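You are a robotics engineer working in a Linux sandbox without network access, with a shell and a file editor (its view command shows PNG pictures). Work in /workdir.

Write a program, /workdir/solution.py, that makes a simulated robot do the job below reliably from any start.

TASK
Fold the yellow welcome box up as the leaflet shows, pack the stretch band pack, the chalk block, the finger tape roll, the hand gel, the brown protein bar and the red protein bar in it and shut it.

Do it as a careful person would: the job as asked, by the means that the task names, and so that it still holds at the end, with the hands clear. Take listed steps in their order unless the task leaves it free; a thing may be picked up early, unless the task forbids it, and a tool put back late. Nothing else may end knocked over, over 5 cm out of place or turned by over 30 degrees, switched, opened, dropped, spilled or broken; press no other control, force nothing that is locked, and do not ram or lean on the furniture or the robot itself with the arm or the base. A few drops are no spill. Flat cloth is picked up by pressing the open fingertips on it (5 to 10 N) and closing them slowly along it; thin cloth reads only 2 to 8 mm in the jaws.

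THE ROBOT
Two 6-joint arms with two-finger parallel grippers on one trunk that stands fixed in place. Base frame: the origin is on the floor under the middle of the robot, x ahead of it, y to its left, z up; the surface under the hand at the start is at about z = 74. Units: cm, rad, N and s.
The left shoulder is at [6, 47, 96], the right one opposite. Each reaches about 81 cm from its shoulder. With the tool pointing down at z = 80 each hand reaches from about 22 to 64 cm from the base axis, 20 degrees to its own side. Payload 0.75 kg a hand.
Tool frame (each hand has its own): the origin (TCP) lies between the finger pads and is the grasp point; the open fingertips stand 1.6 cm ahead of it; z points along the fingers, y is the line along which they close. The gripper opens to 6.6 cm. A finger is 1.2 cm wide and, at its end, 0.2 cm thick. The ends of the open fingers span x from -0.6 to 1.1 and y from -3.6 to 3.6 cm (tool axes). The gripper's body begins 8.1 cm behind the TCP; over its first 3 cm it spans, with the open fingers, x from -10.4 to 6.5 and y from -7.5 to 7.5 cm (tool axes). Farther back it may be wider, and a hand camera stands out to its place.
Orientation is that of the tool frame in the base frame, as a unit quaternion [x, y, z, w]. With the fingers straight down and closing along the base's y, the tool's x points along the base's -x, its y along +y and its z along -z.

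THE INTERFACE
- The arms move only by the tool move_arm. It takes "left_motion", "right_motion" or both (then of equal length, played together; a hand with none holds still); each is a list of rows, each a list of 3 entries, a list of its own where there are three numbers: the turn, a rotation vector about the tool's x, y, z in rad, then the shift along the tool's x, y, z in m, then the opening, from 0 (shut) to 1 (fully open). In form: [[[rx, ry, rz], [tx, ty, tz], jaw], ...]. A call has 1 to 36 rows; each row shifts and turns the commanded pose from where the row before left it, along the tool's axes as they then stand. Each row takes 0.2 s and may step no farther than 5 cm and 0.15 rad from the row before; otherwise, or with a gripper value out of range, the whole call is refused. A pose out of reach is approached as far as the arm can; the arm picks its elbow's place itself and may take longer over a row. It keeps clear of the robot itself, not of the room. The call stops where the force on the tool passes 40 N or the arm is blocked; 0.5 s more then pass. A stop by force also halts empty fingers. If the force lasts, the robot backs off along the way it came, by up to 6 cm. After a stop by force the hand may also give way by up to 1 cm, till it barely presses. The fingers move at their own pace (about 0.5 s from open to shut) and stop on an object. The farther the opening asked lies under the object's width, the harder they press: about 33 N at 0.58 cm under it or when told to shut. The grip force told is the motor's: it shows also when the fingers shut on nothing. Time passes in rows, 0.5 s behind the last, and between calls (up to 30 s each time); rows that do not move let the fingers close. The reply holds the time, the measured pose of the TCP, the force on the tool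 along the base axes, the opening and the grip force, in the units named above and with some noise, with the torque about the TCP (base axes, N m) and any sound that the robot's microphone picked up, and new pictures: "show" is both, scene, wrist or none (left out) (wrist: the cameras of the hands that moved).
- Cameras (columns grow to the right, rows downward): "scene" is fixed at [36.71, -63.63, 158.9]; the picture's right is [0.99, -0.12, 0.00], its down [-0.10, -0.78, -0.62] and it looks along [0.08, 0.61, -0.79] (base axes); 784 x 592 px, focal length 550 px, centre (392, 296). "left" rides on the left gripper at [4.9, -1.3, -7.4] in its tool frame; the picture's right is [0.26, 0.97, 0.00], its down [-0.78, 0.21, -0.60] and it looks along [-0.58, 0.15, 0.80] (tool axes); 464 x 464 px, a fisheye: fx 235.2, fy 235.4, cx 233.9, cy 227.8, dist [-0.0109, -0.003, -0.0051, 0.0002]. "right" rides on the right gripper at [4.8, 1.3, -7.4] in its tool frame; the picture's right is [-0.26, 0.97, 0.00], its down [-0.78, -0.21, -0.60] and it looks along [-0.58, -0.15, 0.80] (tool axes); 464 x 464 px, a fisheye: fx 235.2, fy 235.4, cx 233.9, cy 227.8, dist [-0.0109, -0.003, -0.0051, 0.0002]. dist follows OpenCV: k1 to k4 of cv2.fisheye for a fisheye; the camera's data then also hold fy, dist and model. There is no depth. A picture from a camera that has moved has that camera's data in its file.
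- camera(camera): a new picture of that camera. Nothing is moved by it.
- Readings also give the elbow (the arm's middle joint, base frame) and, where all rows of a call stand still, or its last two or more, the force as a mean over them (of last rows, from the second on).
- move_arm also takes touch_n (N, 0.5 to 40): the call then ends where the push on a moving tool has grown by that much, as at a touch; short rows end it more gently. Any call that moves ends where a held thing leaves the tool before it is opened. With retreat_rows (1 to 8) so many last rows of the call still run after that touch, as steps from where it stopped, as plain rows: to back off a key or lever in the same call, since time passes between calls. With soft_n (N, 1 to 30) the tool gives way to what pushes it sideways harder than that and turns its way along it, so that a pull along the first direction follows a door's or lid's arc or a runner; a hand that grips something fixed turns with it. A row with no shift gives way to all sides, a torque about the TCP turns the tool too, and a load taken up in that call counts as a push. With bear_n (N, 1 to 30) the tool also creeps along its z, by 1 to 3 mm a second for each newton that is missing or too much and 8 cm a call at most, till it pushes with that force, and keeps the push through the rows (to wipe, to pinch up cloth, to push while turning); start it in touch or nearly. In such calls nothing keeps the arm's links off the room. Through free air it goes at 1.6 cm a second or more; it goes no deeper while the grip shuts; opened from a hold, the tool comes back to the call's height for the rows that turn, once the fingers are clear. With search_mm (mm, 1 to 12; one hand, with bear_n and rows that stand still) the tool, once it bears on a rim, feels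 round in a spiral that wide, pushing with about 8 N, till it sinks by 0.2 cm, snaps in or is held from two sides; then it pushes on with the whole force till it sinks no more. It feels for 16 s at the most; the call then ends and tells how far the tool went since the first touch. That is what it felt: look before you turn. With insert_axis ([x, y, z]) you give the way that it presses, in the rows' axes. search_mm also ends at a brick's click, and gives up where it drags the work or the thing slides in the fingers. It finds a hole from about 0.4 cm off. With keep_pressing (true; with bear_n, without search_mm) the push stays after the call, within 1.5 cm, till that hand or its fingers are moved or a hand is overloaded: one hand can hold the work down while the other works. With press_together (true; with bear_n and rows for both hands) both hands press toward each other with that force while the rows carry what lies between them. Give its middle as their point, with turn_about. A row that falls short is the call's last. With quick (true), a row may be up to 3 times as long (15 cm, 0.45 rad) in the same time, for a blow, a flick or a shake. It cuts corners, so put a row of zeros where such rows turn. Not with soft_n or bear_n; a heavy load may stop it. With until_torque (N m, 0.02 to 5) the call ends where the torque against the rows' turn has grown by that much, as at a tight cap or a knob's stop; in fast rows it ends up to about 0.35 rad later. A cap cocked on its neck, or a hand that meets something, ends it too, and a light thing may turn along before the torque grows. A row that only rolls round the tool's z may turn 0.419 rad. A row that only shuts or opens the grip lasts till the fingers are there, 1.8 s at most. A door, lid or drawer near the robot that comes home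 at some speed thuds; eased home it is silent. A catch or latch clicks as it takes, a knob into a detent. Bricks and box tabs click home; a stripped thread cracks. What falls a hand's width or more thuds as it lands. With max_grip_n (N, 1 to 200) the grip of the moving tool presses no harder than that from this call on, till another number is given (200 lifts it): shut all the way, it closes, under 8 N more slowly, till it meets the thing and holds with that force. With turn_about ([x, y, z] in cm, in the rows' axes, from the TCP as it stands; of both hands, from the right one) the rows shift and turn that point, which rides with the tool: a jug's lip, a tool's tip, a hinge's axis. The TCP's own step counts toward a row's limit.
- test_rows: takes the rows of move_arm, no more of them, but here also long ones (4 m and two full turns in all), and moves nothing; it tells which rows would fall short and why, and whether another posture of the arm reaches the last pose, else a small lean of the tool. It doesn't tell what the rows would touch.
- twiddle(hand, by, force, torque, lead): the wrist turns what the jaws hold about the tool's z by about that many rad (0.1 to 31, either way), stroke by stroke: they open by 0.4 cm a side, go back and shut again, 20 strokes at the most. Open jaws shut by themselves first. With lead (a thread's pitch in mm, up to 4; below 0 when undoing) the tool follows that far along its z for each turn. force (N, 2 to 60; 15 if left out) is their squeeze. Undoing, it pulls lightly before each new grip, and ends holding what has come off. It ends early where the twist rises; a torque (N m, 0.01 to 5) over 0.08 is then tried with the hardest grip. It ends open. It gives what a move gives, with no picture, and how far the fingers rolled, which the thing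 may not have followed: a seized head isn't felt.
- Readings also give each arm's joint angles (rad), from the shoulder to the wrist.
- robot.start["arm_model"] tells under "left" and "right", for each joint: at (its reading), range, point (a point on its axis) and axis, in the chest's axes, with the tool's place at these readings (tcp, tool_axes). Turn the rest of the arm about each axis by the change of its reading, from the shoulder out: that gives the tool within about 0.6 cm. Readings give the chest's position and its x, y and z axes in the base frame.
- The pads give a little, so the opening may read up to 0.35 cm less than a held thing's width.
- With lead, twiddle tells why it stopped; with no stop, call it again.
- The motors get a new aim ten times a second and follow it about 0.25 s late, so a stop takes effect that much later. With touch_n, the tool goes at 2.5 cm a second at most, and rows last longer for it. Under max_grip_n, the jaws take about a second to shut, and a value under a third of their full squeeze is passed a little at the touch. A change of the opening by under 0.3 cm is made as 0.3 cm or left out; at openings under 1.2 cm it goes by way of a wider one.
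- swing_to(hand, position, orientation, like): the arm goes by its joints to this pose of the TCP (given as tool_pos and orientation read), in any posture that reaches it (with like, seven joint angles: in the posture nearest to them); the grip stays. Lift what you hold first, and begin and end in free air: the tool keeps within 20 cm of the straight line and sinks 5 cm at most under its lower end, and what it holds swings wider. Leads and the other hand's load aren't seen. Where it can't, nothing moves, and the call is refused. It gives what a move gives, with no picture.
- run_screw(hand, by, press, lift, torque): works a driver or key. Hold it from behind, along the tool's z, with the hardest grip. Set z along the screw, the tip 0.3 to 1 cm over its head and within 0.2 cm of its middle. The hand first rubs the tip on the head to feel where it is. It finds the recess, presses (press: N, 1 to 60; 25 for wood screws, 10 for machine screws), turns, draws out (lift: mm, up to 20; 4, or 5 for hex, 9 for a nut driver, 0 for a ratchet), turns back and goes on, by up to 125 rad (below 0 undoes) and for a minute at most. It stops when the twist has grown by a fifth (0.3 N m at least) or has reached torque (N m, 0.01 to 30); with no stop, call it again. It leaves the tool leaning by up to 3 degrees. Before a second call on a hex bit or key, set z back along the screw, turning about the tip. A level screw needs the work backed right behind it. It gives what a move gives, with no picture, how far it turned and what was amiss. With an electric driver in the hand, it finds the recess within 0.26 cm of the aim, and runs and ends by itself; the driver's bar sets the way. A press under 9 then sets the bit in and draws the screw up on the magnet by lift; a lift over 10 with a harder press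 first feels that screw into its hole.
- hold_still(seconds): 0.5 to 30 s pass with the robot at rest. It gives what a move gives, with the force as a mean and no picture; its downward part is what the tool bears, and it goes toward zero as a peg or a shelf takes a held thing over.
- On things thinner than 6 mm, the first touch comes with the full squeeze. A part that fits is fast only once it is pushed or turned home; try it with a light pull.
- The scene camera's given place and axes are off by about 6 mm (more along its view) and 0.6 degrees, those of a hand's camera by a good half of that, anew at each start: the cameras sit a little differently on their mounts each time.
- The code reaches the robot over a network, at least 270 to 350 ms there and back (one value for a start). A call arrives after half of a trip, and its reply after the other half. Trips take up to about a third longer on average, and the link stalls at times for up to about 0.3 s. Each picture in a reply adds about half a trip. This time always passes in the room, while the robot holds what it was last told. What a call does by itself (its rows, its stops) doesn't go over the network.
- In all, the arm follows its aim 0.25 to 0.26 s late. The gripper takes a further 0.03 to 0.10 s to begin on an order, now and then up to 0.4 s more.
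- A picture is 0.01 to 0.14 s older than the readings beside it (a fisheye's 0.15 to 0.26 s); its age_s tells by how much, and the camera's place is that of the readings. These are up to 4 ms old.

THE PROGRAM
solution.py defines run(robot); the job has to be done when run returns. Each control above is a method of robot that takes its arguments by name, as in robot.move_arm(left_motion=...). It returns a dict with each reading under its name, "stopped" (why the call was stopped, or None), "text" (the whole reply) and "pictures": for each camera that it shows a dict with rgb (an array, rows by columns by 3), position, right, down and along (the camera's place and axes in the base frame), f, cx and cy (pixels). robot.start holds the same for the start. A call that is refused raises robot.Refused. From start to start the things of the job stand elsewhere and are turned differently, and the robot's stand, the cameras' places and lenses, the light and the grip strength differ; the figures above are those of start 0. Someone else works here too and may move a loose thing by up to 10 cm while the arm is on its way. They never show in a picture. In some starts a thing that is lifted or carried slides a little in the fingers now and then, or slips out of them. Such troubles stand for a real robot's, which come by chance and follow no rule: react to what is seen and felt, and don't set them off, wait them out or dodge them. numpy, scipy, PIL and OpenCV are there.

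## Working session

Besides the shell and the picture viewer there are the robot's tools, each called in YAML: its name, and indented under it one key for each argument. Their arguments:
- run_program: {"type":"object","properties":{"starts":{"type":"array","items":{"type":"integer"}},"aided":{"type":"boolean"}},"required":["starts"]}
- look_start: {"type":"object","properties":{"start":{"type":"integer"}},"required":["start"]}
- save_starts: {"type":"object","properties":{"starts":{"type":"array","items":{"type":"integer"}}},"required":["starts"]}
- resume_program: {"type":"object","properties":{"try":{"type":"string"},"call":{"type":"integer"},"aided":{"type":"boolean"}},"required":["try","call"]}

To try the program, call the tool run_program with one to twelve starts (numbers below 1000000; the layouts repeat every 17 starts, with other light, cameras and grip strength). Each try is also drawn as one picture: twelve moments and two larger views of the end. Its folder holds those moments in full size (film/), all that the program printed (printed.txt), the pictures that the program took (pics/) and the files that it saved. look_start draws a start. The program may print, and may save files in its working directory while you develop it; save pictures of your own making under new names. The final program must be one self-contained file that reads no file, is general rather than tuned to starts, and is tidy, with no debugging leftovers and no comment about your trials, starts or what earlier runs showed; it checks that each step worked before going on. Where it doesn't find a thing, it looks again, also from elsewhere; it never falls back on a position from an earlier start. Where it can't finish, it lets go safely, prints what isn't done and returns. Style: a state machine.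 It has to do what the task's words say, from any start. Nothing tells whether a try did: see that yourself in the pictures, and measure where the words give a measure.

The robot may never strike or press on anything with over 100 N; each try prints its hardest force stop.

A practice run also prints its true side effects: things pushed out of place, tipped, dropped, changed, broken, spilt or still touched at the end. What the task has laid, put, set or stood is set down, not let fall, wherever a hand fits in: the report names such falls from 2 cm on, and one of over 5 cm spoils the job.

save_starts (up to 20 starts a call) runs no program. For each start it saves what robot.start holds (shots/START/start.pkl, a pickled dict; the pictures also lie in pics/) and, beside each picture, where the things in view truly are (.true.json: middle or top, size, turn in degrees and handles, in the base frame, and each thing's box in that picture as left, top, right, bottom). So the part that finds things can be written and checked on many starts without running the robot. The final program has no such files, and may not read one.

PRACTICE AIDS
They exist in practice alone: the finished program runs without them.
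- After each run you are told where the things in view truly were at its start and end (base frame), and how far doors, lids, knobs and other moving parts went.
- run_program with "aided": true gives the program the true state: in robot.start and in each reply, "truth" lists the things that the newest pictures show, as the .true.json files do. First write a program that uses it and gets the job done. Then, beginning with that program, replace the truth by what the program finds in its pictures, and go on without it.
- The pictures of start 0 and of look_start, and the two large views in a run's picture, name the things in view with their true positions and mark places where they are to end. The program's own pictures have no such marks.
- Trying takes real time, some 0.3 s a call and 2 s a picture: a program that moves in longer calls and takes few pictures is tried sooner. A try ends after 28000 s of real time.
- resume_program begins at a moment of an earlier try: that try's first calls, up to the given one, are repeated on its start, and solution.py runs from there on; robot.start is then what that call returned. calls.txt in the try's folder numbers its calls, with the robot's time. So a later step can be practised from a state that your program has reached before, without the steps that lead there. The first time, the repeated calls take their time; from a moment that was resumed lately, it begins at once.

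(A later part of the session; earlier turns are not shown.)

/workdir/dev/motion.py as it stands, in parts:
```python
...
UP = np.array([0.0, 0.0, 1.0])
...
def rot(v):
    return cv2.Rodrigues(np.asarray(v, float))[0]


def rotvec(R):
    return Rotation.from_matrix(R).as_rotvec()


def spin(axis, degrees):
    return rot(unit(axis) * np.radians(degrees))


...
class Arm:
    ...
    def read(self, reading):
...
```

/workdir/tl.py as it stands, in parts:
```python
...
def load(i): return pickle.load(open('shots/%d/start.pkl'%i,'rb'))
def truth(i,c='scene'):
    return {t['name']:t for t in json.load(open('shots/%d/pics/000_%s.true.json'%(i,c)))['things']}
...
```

View /workdir/v/a.png

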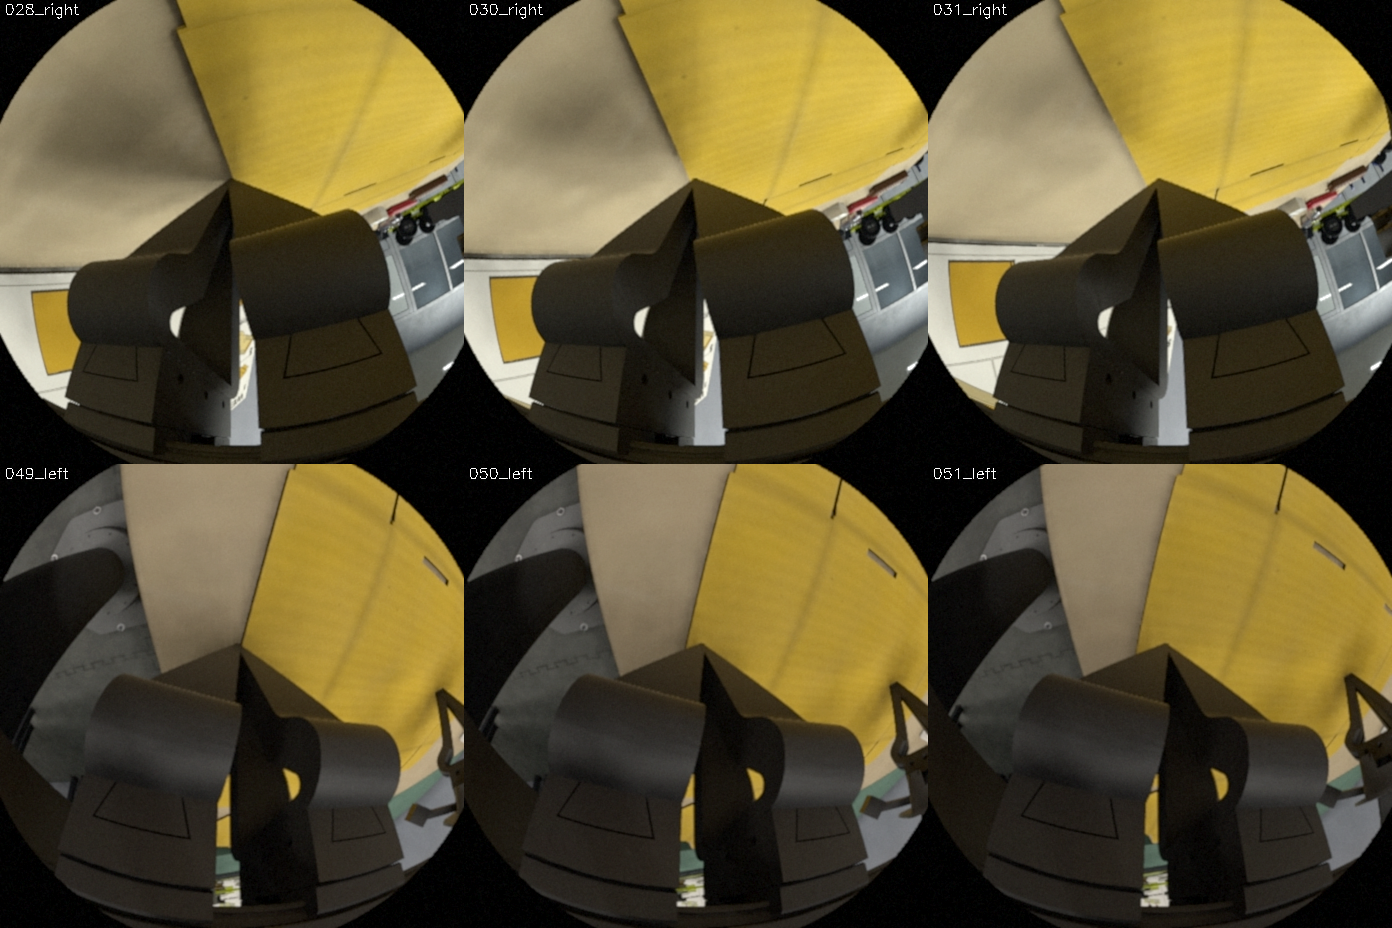

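```bash
cd /workdir && python3 - <<'E'
import pickle,numpy as np,tl
s,D=pickle.load(open('runs/004_start0/data.pkl','rb'))
print(len(D))
for h,c,r in D[:40]:
    print(h,list(r['pictures']),np.round(r[h+'_tool_pos'],1), 'truth' in r)
r=D[3][2]; p=list(r['pictures'].values())[0]; print({k:v for k,v in p.items() if k!='rgb'})
for t in s['truth']:
    if 'welcome' in t['name']: print(t)
for i in range(17):
    T=tl.truth(i); b=T.get('yellow welcome box'); print(i,b and (b['centre'],b['yaw'],b.get('size')))
E
```

```text
72
right ['right'] [ 38.1 -17.2  83.1] True
right [] [ 38.4 -17.9  83.5] True
right [] [ 38.1 -16.2  83.6] True
right ['right'] [ 39.  -15.5  82.9] True
right ['right'] [41.  -6.6 86.4] True
right [] [40.6 -5.2 85.7] True
right [] [39.6 -2.9 85. ] True
right ['right'] [40.8 -2.3 84.4] True
right ['right'] [37.7 -8.6 82.7] True
right [] [ 38.7 -10.   82.9] True
right [] [38.9 -8.  84. ] True
right ['right'] [38.1 -7.4 83.1] True
right ['right'] [ 37.3 -20.9  86.3] True
right [] [ 37.1 -23.   85.6] True
right [] [ 37.5 -23.6  86.3] True
right ['right'] [ 37.  -25.   85.7] True
right ['right'] [34.3 -9.7 86.1] True
right [] [33.  -8.3 85.5] True
right [] [34.3 -8.9 86.4] True
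right ['right'] [34.6 -9.9 87.8] True
right ['right'] [ 32.5 -21.   89.2] True
right [] [ 31.9 -21.1  89.6] True
right [] [ 31.  -22.4  89.7] True
right ['right'] [ 32.2 -22.2  89.8] True
right ['right'] [ 36.  -14.7  86.7] True
right [] [ 35.  -13.9  85.7] True
right [] [ 35.8 -14.8  85.8] True
right ['right'] [ 35.  -13.8  85.6] True
right ['right'] [ 48.4 -23.7  89. ] True
right [] [ 48.6 -21.8  88.2] True
right [] [ 48.5 -23.5  88.1] True
right ['right'] [ 48.1 -25.8  87.3] True
right ['right'] [37.  -8.8 85.1] True
right [] [36.5 -6.4 85.8] True
right [] [37.1 -6.4 87.6] True
right ['right'] [36.9 -5.8 88.4] True
left ['left'] [38.2  5.1 86.6] True
left [] [38.8  5.5 86.6] True
left [] [37.8  4.7 86.7] True
left ['left'] [36.3  3.4 85.8] True
{'position': array([ 34.49, -19.22,  89.65]), 'right': array([-0.7639,  0.625 , -0.1607]), 'down': array([0.3817, 0.6384, 0.6685]), 'along': array([ 0.5203,  0.4493, -0.7261]), 'f': 235.2, 'cx': 233.9, 'cy': 227.8, 'fy': 235.4, 'dist': array([-0.0109, -0.003 , -0.0051,  0.0002]), 'model': 'fisheye', 'age_s': 0.213}
{'name': 'yellow welcome box', 'centre': [43.5, -4.7, 74.1], 'size': [21.3, 17.3, 0.3], 'yaw': 175.0, 'tilt': 0, 'foot_top_z': [74.0, 74.3]}
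{'name': 'yellow welcome box inside', 'top': [43.4, -4.9, 74.3], 'size': [18.6, 13.6], 'yaw': 175.0}
{'name': 'yellow welcome box right side', 'centre': [30.1, -3.5, 74.1], 'moves': 'turns', 'axis': [0.1, 1.0, 0.0], 'pivot': [32.9, -3.7, 74.1], 'now': 0.0, 'shut_open': [90.0, 0.0]}
{'name': 'yellow welcome box right front ear', 'centre': [31.2, 7.7, 74.1], 'handles': [[31.8, 10.0, 74.1]], 'moves': 'turns', 'axis': [1.0, -0.1, 0.0], 'pivot': [30.8, 4.8, 74.1], 'now': -0.0, 'shut_open': [90.0, 0.0]}
{'name': 'yellow welcome box right back ear', 'centre': [29.1, -14.7, 74.1], 'handles': [[29.3, -17.0, 74.1]], 'moves': 'turns', 'axis': [-1.0, 0.1, 0.0], 'pivot': [29.3, -11.7, 74.1], 'now': 0.0, 'shut_open': [90.0, 0.0]}
{'name': 'yellow welcome box front wall', 'centre': [44.6, 6.6, 74.1], 'moves': 'turns', 'axis': [1.0, -0.1, 0.0], 'pivot': [44.3, 3.9, 74.1], 'now': -0.0, 'shut_open': [90.0, 0.0]}
{'name': 'yellow welcome box wall top', 'centre': [44.8, 9.7, 74.1], 'moves': 'turns', 'axis': [1.0, -0.1, 0.0], 'pivot': [44.8, 9.4, 74.1], 'now': -0.0, 'shut_open': [90.0, 0.0]}
{'name': 'yellow welcome box inner wall', 'centre': [45.1, 12.7, 74.1], 'handles': [[45.3, 14.6, 74.1]], 'moves': 'turns', 'axis': [1.0, -0.1, 0.0], 'pivot': [44.9, 10.0, 74.1], 'now': -0.0, 'shut_open': [90.0, 0.0]}
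0 ([43.5, -4.7, 74.1], 175.0, [21.3, 17.3, 0.3])
1 ([39.5, -3.4, 74.1], -168.0, [21.3, 17.3, 0.3])
2 ([42.3, -2.7, 74.1], -162.0, [21.3, 17.3, 0.3])
3 ([48.1, -2.6, 74.1], -173.0, [21.3, 17.3, 0.3])
4 ([41.6, -0.7, 74.1], -153.0, [21.3, 17.3, 0.3])
5 ([40.0, -4.3, 74.1], 168.0, [21.3, 17.3, 0.3])
6 ([27.8, -27.5, 74.1], 130.0, [21.3, 17.3, 0.3])
7 ([43.3, -2.3, 74.1], -161.0, [21.3, 17.3, 0.3])
8 ([43.6, -0.5, 74.1], 166.0, [21.3, 17.3, 0.3])
9 ([44.1, -3.3, 74.1], 172.0, [21.3, 17.3, 0.3])
10 ([41.7, 0.0, 74.1], -157.0, [21.3, 17.3, 0.3])
11 ([41.0, -3.5, 74.1], 167.0, [21.3, 17.3, 0.3])
12 ([39.9, -2.0, 74.1], -169.0, [21.3, 17.3, 0.3])
13 ([40.7, -0.6, 74.1], -170.0, [21.3, 17.3, 0.3])
14 ([44.4, -2.9, 74.1], -168.0, [21.3, 17.3, 0.3])
15 ([43.1, -2.2, 74.1], 180.0, [21.3, 17.3, 0.3])
16 ([44.6, -0.1, 74.1], -163.0, [21.3, 17.3, 0.3])
```

```bash
cd /workdir && ls runs/009_start3/pics runs/008_start0/pics | grep png | tr '\n' ' '; python3 - <<'E'
import pickle,numpy as np,cv2
s,D=pickle.load(open('runs/004_start0/data.pkl','rb'))
ims=[list(r['pictures'].values())[0]['rgb'] for h,c,r in D if r['pictures']]
sel=[ims[i] for i in (0,2,6,14,18,26)]
cv2.imwrite('v/a.png',np.vstack([np.hstack(sel[:3]),np.hstack(sel[3:])])[...,::-1])
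E
```

```text
026_right.png 036_right.png 037_right.png 039_right.png 040_right.png 041_right.png 043_right.png 044_right.png 046_right.png 047_right.png 049_right.png 050_right.png 052_right.png 053_right.png 055_right.png 056_right.png 058_right.png 059_right.png 061_right.png 062_right.png 066_right.png 066_scene.png 000_left.png 000_right.png 000_scene.png 007_left.png 007_right.png 007_scene.png 009_left.png 009_right.png 009_scene.png 011_left.png 011_right.png 011_scene.png 013_left.png 013_right.png 013_scene.png 
```

View /workdir/v/a.png

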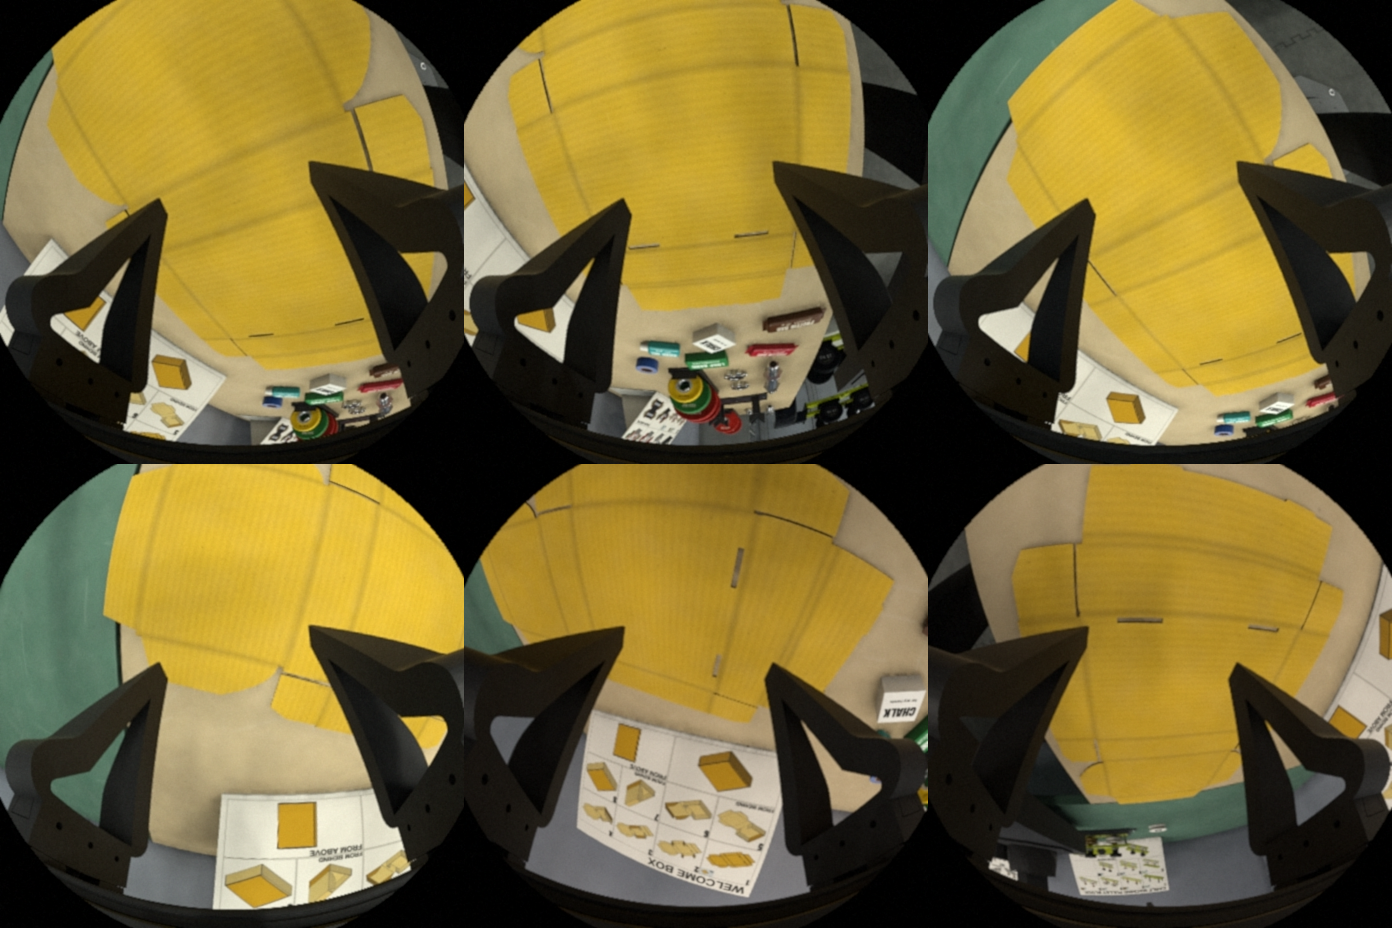

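```bash
cd /workdir && cat > dev/box.py <<'E'


CARD = 0.3
U, V = np.array([1.0, 0.0, 0.0]), np.array([0.0, 1.0, 0.0])


class Panel:
    """A convex piece of the blank, in the flat blank's axes; its hinge runs through pivot, and it lies toward out."""

    def __init__(self, parent, pivot, out, outline):
        self.parent = parent
        self.pivot = np.array([*pivot, CARD / 2])
        self.out = np.array([*out, 0.0])
        self.axis = np.cross(self.out, UP)
        outline = np.array(outline, float)
        self.outline = outline if cv2.contourArea(outline.astype(np.float32), True) > 0 else outline[::-1]
        along = np.roll(self.outline, -1, 0) - self.outline
        self.normals = along[:, ::-1] * [1, -1] / np.linalg.norm(along, axis=1)[:, None]
        self.offsets = (self.normals * self.outline).sum(1)
        self.width = ((self.outline - pivot) @ np.array(out)).max()

    def covers(self, uv):
        return (uv @ self.normals.T <= self.offsets).all(-1)


def lay_out_blank():
    def strip(half, v0, v1, taper=0.0):
        return [(-half, v0), (half, v0), (half - taper, v1), (taper - half, v1)]

    panels = {'base': Panel(None, (0, 0), (0, 1), strip(10.65, -8.65, 8.65)),
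              'front': Panel('base', (0, 8.65), (0, 1), strip(10.65, 8.65, 14.15)),
              'rim': Panel('front', (0, 14.15), (0, 1), strip(10.3, 14.15, 14.81)),
              'inner': Panel('rim', (0, 14.81), (0, 1), strip(10.3, 14.81, 20.15)),
              'back': Panel('base', (0, -8.65), (0, -1), strip(10.65, -8.65, -14.16)),
              'lid': Panel('back', (0, -14.16), (0, -1), strip(10.21, -14.16, -30.48)),
              'tuck': Panel('lid', (0, -30.48), (0, -1), strip(9.7, -30.48, -35.1, 1.0))}
    for side, s in (('near', -1), ('far', 1)):
        flip = np.array([s, 1])
        panels[side + ' side'] = Panel('base', (s * 10.65, 0), (s, 0),
                                       np.array([(10.65, -8.31), (16.15, -8.31), (16.15, 8.31), (10.65, 8.31)]) * flip)
        panels[side + ' wing'] = Panel('lid', (s * 10.21, -22.3), (s, 0), np.array(
            [(10.21, -14.7), (12.4, -15.4), (14.1, -17.2), (14.8, -19.7), (14.8, -28.0), (10.21, -29.9)]) * flip)
        for end, t in (('front', 1), ('back', -1)):
            panels[f'{side} {end} ear'] = Panel(side + ' side', (s * 13.4, t * 8.31), (0, t), np.array(
                [(10.85, 8.31), (16.1, 8.31), (16.1, 12.1), (15.2, 14.3), (10.85, 14.3)]) * [s, t])
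    return panels


PANELS = lay_out_blank()


def sample_edges(spacing=0.5):
    """Points along every panel's outline: {name: (points, outward normals, whether the edge is a crease)}."""
    samples = {}
    for name, panel in PANELS.items():
        points, normals = [], []
        for a, b, normal in zip(panel.outline, np.roll(panel.outline, -1, 0), panel.normals):
            n = int(np.linalg.norm(b - a) / spacing)
            points += [a + (b - a) * (k + 0.5) / n for k in range(n)]
            normals += [normal] * n
        points, normals = np.array(points), np.array(normals)
        joined = [other for key, other in PANELS.items() if key == panel.parent or other.parent == name]
        crease = np.any([other.covers(points + normals * 0.02) for other in joined], 0)
        samples[name] = (np.c_[points, np.full(len(points), CARD / 2)], np.c_[normals, np.zeros(len(points))], crease)
    return samples


EDGES = sample_edges()


class Box:
    """The box's pose (origin under the middle of its floor, v toward its front) and its folds in degrees."""

    def __init__(self, R, p, folds=None):
        self.R, self.p = np.array(R, float), np.array(p, float)
        self.folds = {name: 0.0 for name in PANELS} if folds is None else dict(folds)

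    def __call__(self, u, v=None, z=0.0):
        return self.p + self.R @ (u if v is None else np.array([u, v, z], float))

    def copy(self, **folds):
        return Box(self.R, self.p, {**self.folds, **folds})

    @property
    def yaw(self):
        return np.degrees(np.arctan2(self.R[1, 0], self.R[0, 0]))

    def frames(self):
        """For each panel the turn and shift that take it from the flat blank to where it is."""
        frames = {}
        for name, panel in PANELS.items():
            R, t = frames.get(panel.parent, (self.R, self.p))
            r = spin(panel.axis, self.folds[name])
            frames[name] = (R @ r, R @ (panel.pivot - r @ panel.pivot) + t)
        return frames

    def depth(self, eye, rays, frames, skip=None):
        """How far along each ray the first panel lies."""
        nearest = np.full(len(rays), np.inf)
        for name, (R, t) in frames.items():
            if name != skip:
                start, way = (eye - t) @ R, rays @ R
                far = (CARD / 2 - start[2]) / np.where(np.abs(way[:, 2]) < 1e-6, 1e-6, way[:, 2])
                hit = (far > 0) & PANELS[name].covers(start[:2] + way[:, :2] * far[:, None])
                nearest = np.where(hit, np.minimum(nearest, far), nearest)
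        return nearest
E
cat > dev/sight.py <<'E'


class View:
    """A picture with its camera."""

    def __init__(self, picture):
        self.rgb = np.asarray(picture['rgb'])
        self.eye = np.array(picture['position'], float)
        self.R = Rotation.from_matrix(np.stack([picture[k] for k in ('right', 'down', 'along')], 1)).as_matrix()
        self.focal = np.array([picture['f'], picture.get('fy', picture['f'])])
        self.centre = np.array([picture['cx'], picture['cy']])
        self.lens = picture['dist'] if picture.get('model') == 'fisheye' else None
        smooth = cv2.GaussianBlur(self.rgb.astype(np.float32), (0, 0), 0.8)
        self.light = smooth[..., :2].mean(-1)
        self.card = self.card_map(smooth)

    def card_map(self, smooth):
        """+1 where a pixel shows card, -1 where it shows something else, 0 where it is too dark to tell."""
        r, g, b = np.moveaxis(smooth, -1, 0) + 1
        yellow = np.clip((0.52 - b / self.light.clip(1)) / 0.1, -1, 1)
        yellow = np.minimum(yellow, np.clip((0.19 - np.abs(g / r - 0.8)) / 0.05, -1, 1))
        return (yellow * np.clip((self.light - 45) / 25, 0, 1)).astype(np.float32)

    def bend(self, angle):
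        return angle * (1 + sum(k * angle ** (2 * n + 2) for n, k in enumerate(self.lens)))

    def project(self, points):
        d = (points - self.eye) @ self.R
        r = np.maximum(np.linalg.norm(d[..., :2], axis=-1), 1e-9)
        if self.lens is None:
            scale = 1 / np.maximum(d[..., 2], 1e-3)
        else:
            scale = self.bend(np.minimum(np.arctan2(r, d[..., 2]), 1.5)) / r
        return self.centre + self.focal * d[..., :2] * scale[..., None]

    def rays(self, pixels):
        xy = (pixels - self.centre) / self.focal
        r = np.maximum(np.linalg.norm(xy, axis=-1), 1e-9)
        angle = np.arctan(r) if self.lens is None else np.minimum(r, 1.4)
        for _ in range(0 if self.lens is None else 5):
            angle = np.minimum(angle + r - self.bend(angle), 1.5)
        return np.concatenate([xy * (np.sin(angle) / r)[..., None], np.cos(angle)[..., None]], -1) @ self.R.T

    def shows(self, pixels, margin=4):
        inside = ((pixels > margin) & (pixels < np.array(self.light.shape[::-1]) - margin)).all(-1)
        return inside if self.lens is None else inside & (np.linalg.norm(pixels - self.centre, axis=-1) < 245 - margin)

    @staticmethod
    def sample(image, pixels):
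        pixels = pixels.astype(np.float32)
        return cv2.remap(image, pixels[..., 0], pixels[..., 1], cv2.INTER_LINEAR)


def outline_in(view, box):
    """The points of the box's outline that a view shows against its surroundings."""
    frames = box.frames()
    points, outward, owners = [], [], []
    for name, (R, t) in frames.items():
        flat, normals, _ = EDGES[name]
        facing = np.sign(((view.eye - t) @ R)[2] - CARD / 2)
        points.append((flat + UP * facing * CARD / 2) @ R.T + t)
        outward.append(normals @ R.T)
        owners += [name] * len(flat)
    points, outward, owners = np.vstack(points), np.vstack(outward), np.array(owners)
    along = np.vstack([np.cross(EDGES[name][1], UP) @ R.T for name, (R, t) in frames.items()])
    pixels = view.project(points)
    tangent = view.project(points + along * 0.05) - pixels
    size = np.linalg.norm(tangent, axis=1).clip(1e-6)
    normal = tangent[:, ::-1] * [1, -1] / size[:, None]
    normal *= np.sign(((view.project(points + outward * 0.05) - pixels) * normal).sum(1))[:, None]
    keep = view.shows(pixels)
    for offset, covered in ((7, False), (3, False), (-5, True)):
        keep &= np.isfinite(box.depth(view.eye, view.rays(pixels + normal * offset), frames)) == covered
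    return points[keep], pixels[keep], normal[keep], owners[keep], np.minimum(size[keep] / 0.4, 1.5)


def match_outline(view, pixels, normal, reach):
    """How far along each normal the card ends in the picture, and how clearly."""
    width = max(3, reach // 3)
    steps = np.arange(-reach - width, reach + width + 1)
    line = pixels[:, None] + normal[:, None] * steps[:, None]
    profile = view.sample(view.card, line) * view.shows(line, 0)
    total = np.c_[np.zeros(len(pixels)), np.cumsum(profile, 1)]
    at = np.arange(width, len(steps) - width)
    inside, outside = (total[:, at] - total[:, at - width]) / width, (total[:, at + width + 1] - total[:, at + 1]) / width
    score = (inside - outside) / 2
    best = np.argmax(score - 0.25 * (steps[at] / reach) ** 2, 1).clip(1, len(at) - 2)
    rows = np.arange(len(pixels))
    before, here, after = (score[rows, best + k] for k in (-1, 0, 1))
    fine = np.clip(0.5 * (before - after) / np.minimum(before - 2 * here + after, -1e-3), -0.5, 0.5)
    return steps[at][best] + fine, np.clip((here - 0.55) / 0.25, 0, 1)


def fit_outline(view, box, free=(), spread=(1.5, 0.08), reaches=(40, 30, 22, 15, 10, 7, 5, 4, 4)):
    """Move the box, and the folds that are free, till its outline lies on the one in the picture."""
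    box = box.copy()
    prior = np.r_[[spread[0]] * 3, [spread[1]] * 3, [0.4] * len(free)]
    moved = np.zeros(len(prior))
    for reach in reaches:
        points, pixels, normal, owners, size = outline_in(view, box)
        if len(points) < 10:
            return box, 0.0, np.diag(prior ** 2)
        miss, clear = match_outline(view, pixels, normal, reach)
        slope = np.stack([((view.project(points + e * 0.01) - pixels) * normal).sum(1) for e in np.eye(3)], 1) / 0.01
        columns = [slope, np.cross(points - view.eye, slope)]
        frames = box.frames()
        for name in free:
            R, t = frames[name]
            carried = np.isin(owners, carried_by(name))
            lever = np.cross(R @ PANELS[name].axis, points - (R @ PANELS[name].pivot + t))
            columns.append(((lever * slope).sum(1) * carried)[:, None])
        J, step = np.hstack(columns), np.zeros(len(prior))
        for scale in (reach, reach / 2, reach / 4):
            weight = clear * size / (1 + ((miss - J @ step) / scale) ** 2) ** 2 / (8 * scale ** 2)
            H = J.T @ (J * weight[:, None]) + np.diag(prior ** -2)
            step = np.linalg.solve(H, J.T @ (weight * miss) - moved / prior ** 2)
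        moved += step
        r = rot(step[3:6])
        box.R, box.p = r @ box.R, r @ (box.p - view.eye) + view.eye + step[:3]
        for name, angle in zip(free, step[6:]):
            box.folds[name] += np.degrees(angle)
    seen = np.abs(view.sample(view.card, (pixels - normal * 5)[None]) * view.sample(view.card, (pixels + normal * 5)[None]))[0] > 0.5
    agree = (clear > 0.3) & (np.abs(miss) < 2.5)
    return box, (agree & seen).sum() / max(seen.sum(), 10), np.linalg.inv(H)


def carried_by(name):
    return [name] + [n for key, panel in PANELS.items() if panel.parent == name for n in carried_by(key)]
E
cat > vl.py <<'E'
import pickle,glob,time
for f in ('motion','box','sight'): exec(open('/workdir/dev/%s.py'%f).read())
np.set_printoptions(precision=2,suppress=True,linewidth=200)
def true_box(T,folds=None):
    b=[t for t in T if t['name']=='yellow welcome box'][0]
    return Box(spin(UP,b['yaw']+180),[*b['centre'][:2],74.0],folds)
def draw(view,box,col=(255,0,0),im=None,s=1):
    im=cv2.resize(view.rgb,None,fx=s,fy=s,interpolation=cv2.INTER_CUBIC) if im is None else im
    for p in outline_in(view,box)[1]: cv2.circle(im,tuple(int(round((c+.5)*s-.5)) for c in p),1,col,-1)
    return im
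def grid(ims,cols,out='/workdir/v/a.png'):
    ims=list(ims)
    while len(ims)%cols: ims.append(np.zeros_like(ims[0]))
    cv2.imwrite(out,np.vstack([np.hstack(ims[k:k+cols]) for k in range(0,len(ims),cols)])[...,::-1])
E
cat > an4.py <<'E'
from vl import *
out=[]
for run in ('004_start0','004_start3'):
    s,D=pickle.load(open('runs/%s/data.pkl'%run,'rb'))
    B=true_box(s['truth']); ims=[]
    for h,c,r in D:
        if not r['pictures']: continue
        v=View(r['pictures'][h]); t=time.time(); b,q,C=fit_outline(v,B)
        Rt=Rotation.from_quat(r[h+'_orientation']).as_matrix(); p=np.array(r[h+'_tool_pos'])
        E=B.R@b.R.T; ptrue=B.p+E@(p-b.p)
        print(h[0],'q %.2f'%q,'dp',ptrue-p,'rot base',np.degrees(rotvec(E)),'tool',np.degrees(Rt.T@rotvec(E)),'sd',np.sqrt(np.diag(C))[:3],'z',Rt[:,2])
        ims.append(draw(v,b,(255,0,0),draw(v,B,(0,0,255)))); out.append((v,b,h,r,B))
    if run=='004_start0': grid([ims[i] for i in (0,2,6,14,18,26)],3)
print(time.time()-t)
E
python3 an4.py
```

```text
r q 0.92 dp [ 0.16 -0.6  -0.16] rot base [-1.54  1.3   2.4 ] tool [-0.51  1.3  -2.81] sd [0.29 0.1  0.17] z [ 0.2  -0.13 -0.97]
r q 0.93 dp [ 0.19 -0.62 -0.2 ] rot base [-1.4   0.92  2.68] tool [-0.44  1.14 -2.92] sd [0.31 0.09 0.17] z [ 0.19 -0.02 -0.98]
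r q 0.99 dp [ 0.1  -0.24 -0.12] rot base [-1.2   1.05  2.97] tool [-0.99  1.13 -3.02] sd [0.44 0.37 0.11] z [ 0.04 -0.   -1.  ]
r q 1.00 dp [ 0.12 -0.48 -0.2 ] rot base [-1.11  0.51  2.85] tool [-0.77  0.9  -2.87] sd [0.52 0.55 0.14] z [ 0.07  0.08 -0.99]
r q 0.96 dp [ 0.21 -0.53  0.02] rot base [0.56 0.92 3.03] tool [-0.64  1.04 -2.97] sd [0.39 0.19 0.19] z [-0.3   0.08 -0.95]
r q 0.97 dp [ 0.27 -0.53  0.01] rot base [0.34 1.07 3.27] tool [-0.73  1.26 -3.14] sd [0.32 0.2  0.17] z [-0.24  0.09 -0.97]
r q 0.96 dp [ 0.42 -0.61 -0.  ] rot base [-0.84  2.43  2.69] tool [-1.13  1.34 -3.28] sd [0.21 0.12 0.1 ] z [ 0.05 -0.27 -0.96]
r q 0.97 dp [ 0.25 -0.63 -0.08] rot base [-0.33  2.02  2.83] tool [-0.54  0.96 -3.31] sd [0.3  0.15 0.17] z [-0.07 -0.34 -0.94]
r q 0.95 dp [ 0.25 -0.51  0.06] rot base [0.02 1.04 2.96] tool [-1.06  1.06 -2.75] sd [0.31 0.21 0.24] z [-0.23  0.11 -0.97]
r q 0.96 dp [ 0.23 -0.41  0.07] rot base [0.42 1.06 3.11] tool [-1.2   0.88 -2.96] sd [0.36 0.23 0.26] z [-0.28  0.12 -0.95]
r q 0.97 dp [ 0.44 -0.6  -0.15] rot base [-1.13  0.79  3.24] tool [ 0.39  1.55 -3.14] sd [0.14 0.14 0.13] z [ 0.12  0.2  -0.97]
r q 0.97 dp [ 0.42 -0.58 -0.14] rot base [-1.    0.81  3.15] tool [ 0.32  1.57 -3.  ] sd [0.15 0.14 0.13] z [ 0.14  0.22 -0.96]
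r q 0.97 dp [ 0.32 -0.24  0.05] rot base [-0.16 -1.14  2.58] tool [-0.59  0.74 -2.66] sd [0.27 0.12 0.23] z [ 0.24  0.63 -0.74]
r q 0.97 dp [ 0.41 -0.27  0.02] rot base [ 0.02 -0.94  2.62] tool [-0.64  0.88 -2.56] sd [0.19 0.11 0.25] z [ 0.19  0.62 -0.76]
r q 0.96 dp [ 0.26 -0.23  0.17] rot base [0.32 1.71 3.03] tool [-0.21  1.35 -3.22] sd [0.46 0.29 0.11] z [-0.17 -0.11 -0.98]
r q 0.95 dp [ 0.26 -0.29  0.21] rot base [0.73 1.9  3.02] tool [-0.35  1.29 -3.38] sd [0.44 0.55 0.17] z [-0.23 -0.17 -0.96]
r q 0.96 dp [ 0.51 -0.78 -0.07] rot base [-1.74  2.    2.54] tool [-0.39  1.52 -3.31] sd [0.19 0.15 0.16] z [ 0.24 -0.26 -0.93]
r q 0.95 dp [ 0.33 -0.58 -0.28] rot base [-1.98  1.25  2.5 ] tool [ 0.05  1.42 -3.11] sd [0.42 0.44 0.35] z [ 0.27 -0.17 -0.95]
l q 0.95 dp [-0.09 -0.39  0.11] rot base [ 0.72 -1.83 -1.55] tool [-0.43 -1.18  2.17] sd [0.22 0.19 0.3 ] z [ 0.25 -0.3  -0.92]
l q 0.97 dp [-0.16 -0.33  0.  ] rot base [ 0.59 -2.1  -1.55] tool [-0.45 -1.41  2.22] sd [0.13 0.16 0.19] z [ 0.19 -0.32 -0.93]
l q 0.97 dp [-0.25 -0.57  0.17] rot base [ 0.5  -1.73 -2.4 ] tool [-1.35 -0.65  2.59] sd [0.45 0.35 0.21] z [ 0.54 -0.22 -0.81]
l q 0.95 dp [-0.41 -0.69  0.15] rot base [ 0.54 -1.59 -2.48] tool [-1.36 -0.55  2.61] sd [0.41 0.27 0.15] z [ 0.52 -0.16 -0.84]
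l q 0.97 dp [ 0.15 -0.09 -0.07] rot base [ 0.86 -1.75 -1.08] tool [-0.29 -1.59  1.54] sd [0.56 1.07 0.33] z [ 0.19 -0.19 -0.96]
l q 0.98 dp [ 0.12 -0.1  -0.07] rot base [ 0.91 -1.8  -1.09] tool [-0.51 -1.68  1.47] sd [0.48 1.01 0.34] z [ 0.17 -0.14 -0.98]
l q 0.96 dp [ 0.01 -0.31 -0.04] rot base [ 0.61 -1.83 -1.05] tool [-0.95  1.24  1.55] sd [0.28 0.13 0.13] z [-0.08 -0.33 -0.94]
l q 0.97 dp [-0.2  -0.23 -0.24] rot base [ 0.18 -2.25 -0.93] tool [-1.38  1.34  1.5 ] sd [0.33 0.2  0.29] z [-0.15 -0.29 -0.94]
l q 0.95 dp [-0.14 -0.47  0.05] rot base [ 0.59 -2.07 -1.72] tool [-1.67  0.69  2.08] sd [0.18 0.07 0.12] z [ 0.13 -0.15 -0.98]
l q 0.91 dp [-0.13 -0.41  0.19] rot base [ 0.79 -1.85 -1.82] tool [-1.67  0.75  2.01] sd [0.19 0.06 0.13] z [ 0.15 -0.05 -0.99]
l q 0.92 dp [-0.14 -0.05 -0.17] rot base [ 1.39 -1.69 -1.1 ] tool [-1.34 -0.96  1.8 ] sd [0.32 0.09 0.2 ] z [-0.02 -0.54 -0.84]
l q 0.93 dp [-0.1  -0.03 -0.08] rot base [ 1.51 -1.51 -1.09] tool [-1.39 -0.81  1.77] sd [0.4  0.1  0.24] z [ 0.04 -0.53 -0.85]
l q 0.98 dp [-0.06  0.29  0.15] rot base [ 0.78 -1.79 -0.8 ] tool [-1.08  0.24  1.8 ] sd [0.77 0.56 0.82] z [ 0.29 -0.52 -0.8 ]
l q 0.91 dp [-0.15 -0.15 -0.02] rot base [ 0.63 -2.63 -0.7 ] tool [-1.66  0.17  2.25] sd [0.81 0.26 0.35] z [ 0.23 -0.59 -0.77]
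l q 0.96 dp [ 0.04 -0.33 -0.01] rot base [ 0.22 -1.92 -1.61] tool [-0.71 -1.85  1.54] sd [0.07 0.19 0.08] z [ 0.19  0.04 -0.98]
l q 0.97 dp [ 0.05 -0.47  0.08] rot base [ 0.3  -1.45 -1.57] tool [-0.7  -1.59  1.28] sd [0.07 0.28 0.25] z [ 0.14  0.2  -0.97]
l q 0.93 dp [-0.14 -0.42  0.22] rot base [ 1.04 -1.9  -1.73] tool [-1.42  0.79  2.24] sd [0.25 0.07 0.13] z [ 0.28 -0.17 -0.95]
l q 0.93 dp [-0.15 -0.37  0.18] rot base [ 0.95 -1.94 -1.74] tool [-1.59  0.97  2.05] sd [0.26 0.07 0.18] z [ 0.13 -0.11 -0.98]
r q 0.95 dp [-0.16 -0.95  0.26] rot base [ 0.64  1.55 -1.51] tool [-1.69 -0.13  1.49] sd [0.26 0.12 0.13] z [ 0.51 -0.08 -0.86]
r q 0.94 dp [-0.25 -0.83  0.33] rot base [ 0.44  1.75 -1.86] tool [-2.04  0.12  1.59] sd [0.34 0.26 0.27] z [ 0.52 -0.12 -0.85]
r q 0.95 dp [-0.24 -0.22  0.79] rot base [1.83 1.59 0.33] tool [-1.27  2.02 -0.55] sd [0.2  0.23 0.1 ] z [-0.18  0.07 -0.98]
r q 0.96 dp [-0.3  -0.14  0.69] rot base [1.56 1.58 0.24] tool [-1.03  1.93 -0.43] sd [0.19 0.23 0.15] z [-0.16  0.04 -0.99]
r q 0.99 dp [ 0.06 -0.43  0.26] rot base [ 0.55  1.06 -1.05] tool [-0.64 -0.43  1.4 ] sd [0.54 0.69 0.25] z [ 0.32  0.24 -0.91]
r q 0.98 dp [ 0.13 -0.68  0.3 ] rot base [ 0.58  1.26 -1.05] tool [-0.78 -0.42  1.5 ] sd [0.54 0.6  0.19] z [ 0.39  0.28 -0.88]
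r q 0.90 dp [-0.12 -0.22  0.84] rot base [ 2.62  0.75 -0.42] tool [-2.72  0.46 -0.1 ] sd [0.3  0.12 0.08] z [-0.25  0.22 -0.94]
r q 0.90 dp [-0.21 -0.21  0.72] rot base [ 2.69  0.8  -0.37] tool [-2.75  0.63 -0.09] sd [0.38 0.23 0.08] z [-0.22  0.16 -0.96]
r q 0.93 dp [-0.37 -0.62  0.06] rot base [ 0.39  1.42 -1.22] tool [-1.27  0.45  1.36] sd [0.72 0.96 0.52] z [ 0.45  0.07 -0.89]
r q 0.95 dp [-0.33 -0.57  0.18] rot base [ 0.61  1.44 -1.  ] tool [-1.36  0.26  1.23] sd [0.81 1.01 0.77] z [ 0.48  0.04 -0.88]
r q 0.99 dp [ 0.16 -0.62  0.2 ] rot base [ 0.72  1.28 -0.77] tool [-0.87 -0.55  1.29] sd [0.35 0.53 0.46] z [ 0.24  0.32 -0.91]
r q 0.97 dp [ 0.21 -0.59  0.22] rot base [ 0.68  1.28 -0.8 ] tool [-0.82 -0.64  1.28] sd [0.28 0.53 0.48] z [ 0.23  0.3  -0.93]
r q 0.99 dp [ 0.19 -0.98  0.13] rot base [ 0.46  0.95 -1.52] tool [-0.38  0.34  1.78] sd [0.38 0.53 0.33] z [ 0.45  0.32 -0.83]
r q 0.98 dp [ 0.22 -0.97  0.06] rot base [ 0.46  0.82 -1.34] tool [-0.23  0.25  1.6 ] sd [0.42 0.63 0.38] z [ 0.44  0.37 -0.82]
r q 0.94 dp [-0.02 -0.87  0.27] rot base [ 0.04  1.57 -1.44] tool [-1.57  0.06  1.44] sd [0.16 0.25 0.32] z [ 0.48  0.1  -0.87]
r q 0.96 dp [-0.01 -0.86  0.25] rot base [ 0.03  1.65 -1.3 ] tool [-1.6   0.07  1.35] sd [0.18 0.3  0.33] z [ 0.49  0.14 -0.86]
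r q 0.98 dp [ 0.11 -0.48  0.69] rot base [ 1.83  1.28 -0.33] tool [-0.28 -2.16  0.61] sd [0.36 0.18 0.11] z [-0.02  0.26 -0.97]
r q 1.00 dp [ 0.1  -0.33  0.66] rot base [ 1.22  1.14 -0.41] tool [-0.16 -1.45  0.91] sd [0.52 0.59 0.12] z [ 0.12  0.34 -0.93]
l q 0.93 dp [-0.14  0.66 -0.12] rot base [-1.98  2.08  1.65] tool [ 1.61 -1.42 -2.52] sd [0.21 0.1  0.22] z [ 0.37 -0.13 -0.92]
l q 0.93 dp [-0.21  0.74 -0.29] rot base [-1.98  2.07  1.89] tool [ 1.75 -1.71 -2.41] sd [0.21 0.1  0.23] z [ 0.34  0.02 -0.94]
l q 0.88 dp [-0.53  0.   -0.28] rot base [-1.84  0.93  0.73] tool [ 1.82  0.53 -1.1 ] sd [0.7  0.7  0.72] z [ 0.19 -0.04 -0.98]
l q 0.88 dp [-0.48  0.08 -0.38] rot base [-1.79  0.47  0.72] tool [ 1.65  0.17 -1.09] sd [0.62 0.56 0.71] z [ 0.21 -0.04 -0.98]
l q 0.90 dp [-0.25  0.12 -0.06] rot base [-2.42  1.17  1.22] tool [ 2.2   0.35 -1.93] sd [0.51 0.54 0.7 ] z [ 0.22 -0.21 -0.95]
l q 0.95 dp [-0.24  0.03  0.11] rot base [-2.28  1.52  1.07] tool [ 2.31  0.48 -1.75] sd [0.2  0.17 0.18] z [ 0.16 -0.23 -0.96]
l q 0.97 dp [-0.24  0.05  0.23] rot base [-2.18  1.88  1.27] tool [ 2.39  0.91 -1.83] sd [0.13 0.2  0.17] z [ 0.04 -0.28 -0.96]
l q 0.98 dp [-0.18  0.05  0.29] rot base [-2.13  1.95  1.31] tool [ 2.33  0.89 -1.97] sd [0.12 0.23 0.18] z [ 0.04 -0.34 -0.94]
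l q 0.91 dp [-0.38  0.21 -0.24] rot base [-1.93  1.89  1.01] tool [ 2.34  0.35 -1.66] sd [0.42 0.6  0.28] z [ 0.3  -0.06 -0.95]
l q 0.93 dp [-0.38  0.24 -0.29] rot base [-1.88  1.96  0.9 ] tool [ 2.38  0.55 -1.49] sd [0.42 0.63 0.3 ] z [ 0.31 -0.03 -0.95]
l q 0.95 dp [-0.38  0.43 -0.23] rot base [-2.18  2.34  0.31] tool [ 2.99 -0.57 -1.02] sd [0.27 0.34 0.18] z [ 0.26 -0.07 -0.96]
l q 0.95 dp [-0.36  0.45 -0.25] rot base [-2.08  2.48  0.42] tool [ 3.09 -0.41 -0.97] sd [0.33 0.33 0.33] z [ 0.26 -0.01 -0.97]
l q 0.97 dp [ 0.16  0.79 -0.08] rot base [-1.7   2.79  1.78] tool [ 1.86 -1.87 -2.62] sd [0.15 0.12 0.22] z [ 0.34 -0.14 -0.93]
l q 0.95 dp [ 0.3   0.67 -0.33] rot base [-1.58  2.48  1.46] tool [ 1.07 -1.59 -2.67] sd [0.23 0.51 0.41] z [ 0.41 -0.31 -0.86]
l q 0.96 dp [-0.3   0.3  -0.05] rot base [-2.34  1.79  0.96] tool [ 2.45 -0.71 -1.76] sd [0.28 0.3  0.14] z [ 0.2  -0.21 -0.96]
l q 0.96 dp [-0.31  0.26  0.01] rot base [-2.23  2.3   0.87] tool [ 2.91 -0.43 -1.52] sd [0.25 0.25 0.26] z [ 0.16 -0.14 -0.98]
l q 0.96 dp [-0.37  0.16 -0.05] rot base [-1.92  1.81  1.79] tool [ 1.9   0.93 -2.39] sd [0.16 0.15 0.27] z [ 0.23 -0.11 -0.97]
l q 0.94 dp [-0.5   0.03  0.01] rot base [-1.54  1.7   2.03] tool [ 1.57  1.17 -2.36] sd [0.2  0.35 0.27] z [ 0.2  -0.03 -0.98]
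0.06592392921447754
```

View /workdir/v/a.png

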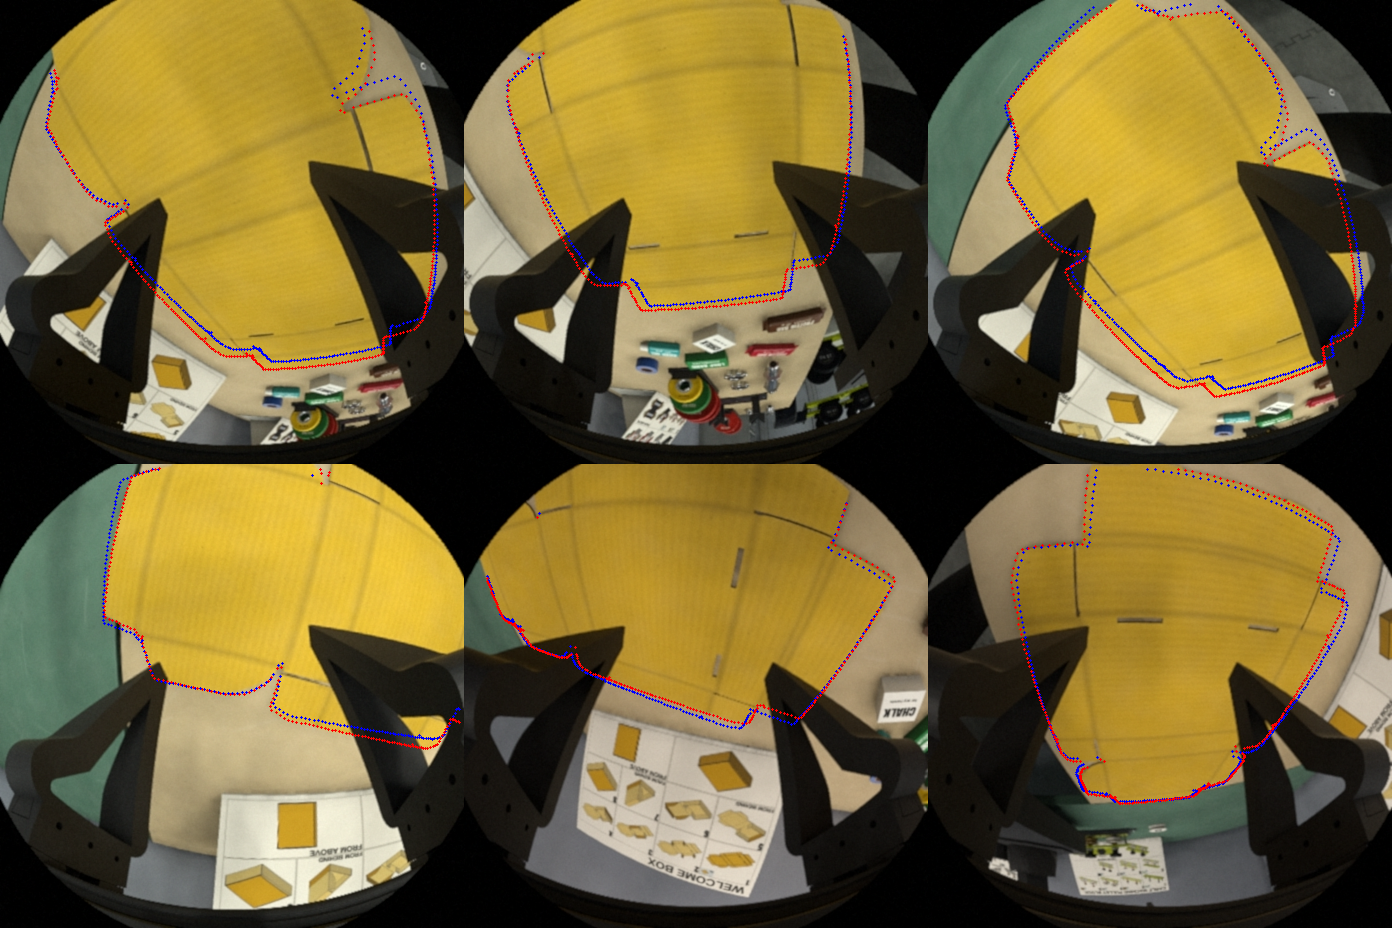

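```bash
cd /workdir && cat > an5.py <<'E'
from vl import *
S=28; us=np.arange(-18,18,1/S); vs=np.arange(22,-37,-1/S); X,Y=np.meshgrid(us,vs)
acc=np.zeros(X.shape+(3,)); W=np.zeros(X.shape); res={}
for run in ('004_start0','004_start3'):
    s,D=pickle.load(open('runs/%s/data.pkl'%run,'rb')); B=true_box(s['truth'])
    for h,c,r in D:
        if not r['pictures']: continue
        v=View(r['pictures'][h]); b,q,C=fit_outline(v,B)
        if np.sqrt(np.diag(C))[:3].max()>0.45: continue
        P=b.p+np.stack([X,Y,X*0+0.3],-1)@b.R.T; px=v.project(P)
        im=v.sample(v.rgb,px).astype(float); d=np.linalg.norm(P-v.eye,axis=-1)
        ok=cv2.erode((v.light>50).astype(np.float32),np.ones((3,3))); ok=np.maximum(ok,cv2.morphologyEx(ok,cv2.MORPH_CLOSE,np.ones((9,9))))
        w=v.sample(ok,px)*v.shows(px)*(15/d)**8
        acc+=im*w[...,None]; W+=w
im=(acc/W[...,None].clip(1e-9)).astype(np.uint8)
for p in PANELS.values():
    pts=np.c_[(p.outline[:,0]+18)*S,(22-p.outline[:,1])*S]
    cv2.polylines(im,[np.round(pts*16).astype(np.int32)],True,(255,0,0),1,cv2.LINE_8,4)
cv2.imwrite('v/a.png',im[...,::-1])
E
python3 an5.py
```

```text
(no output)
```

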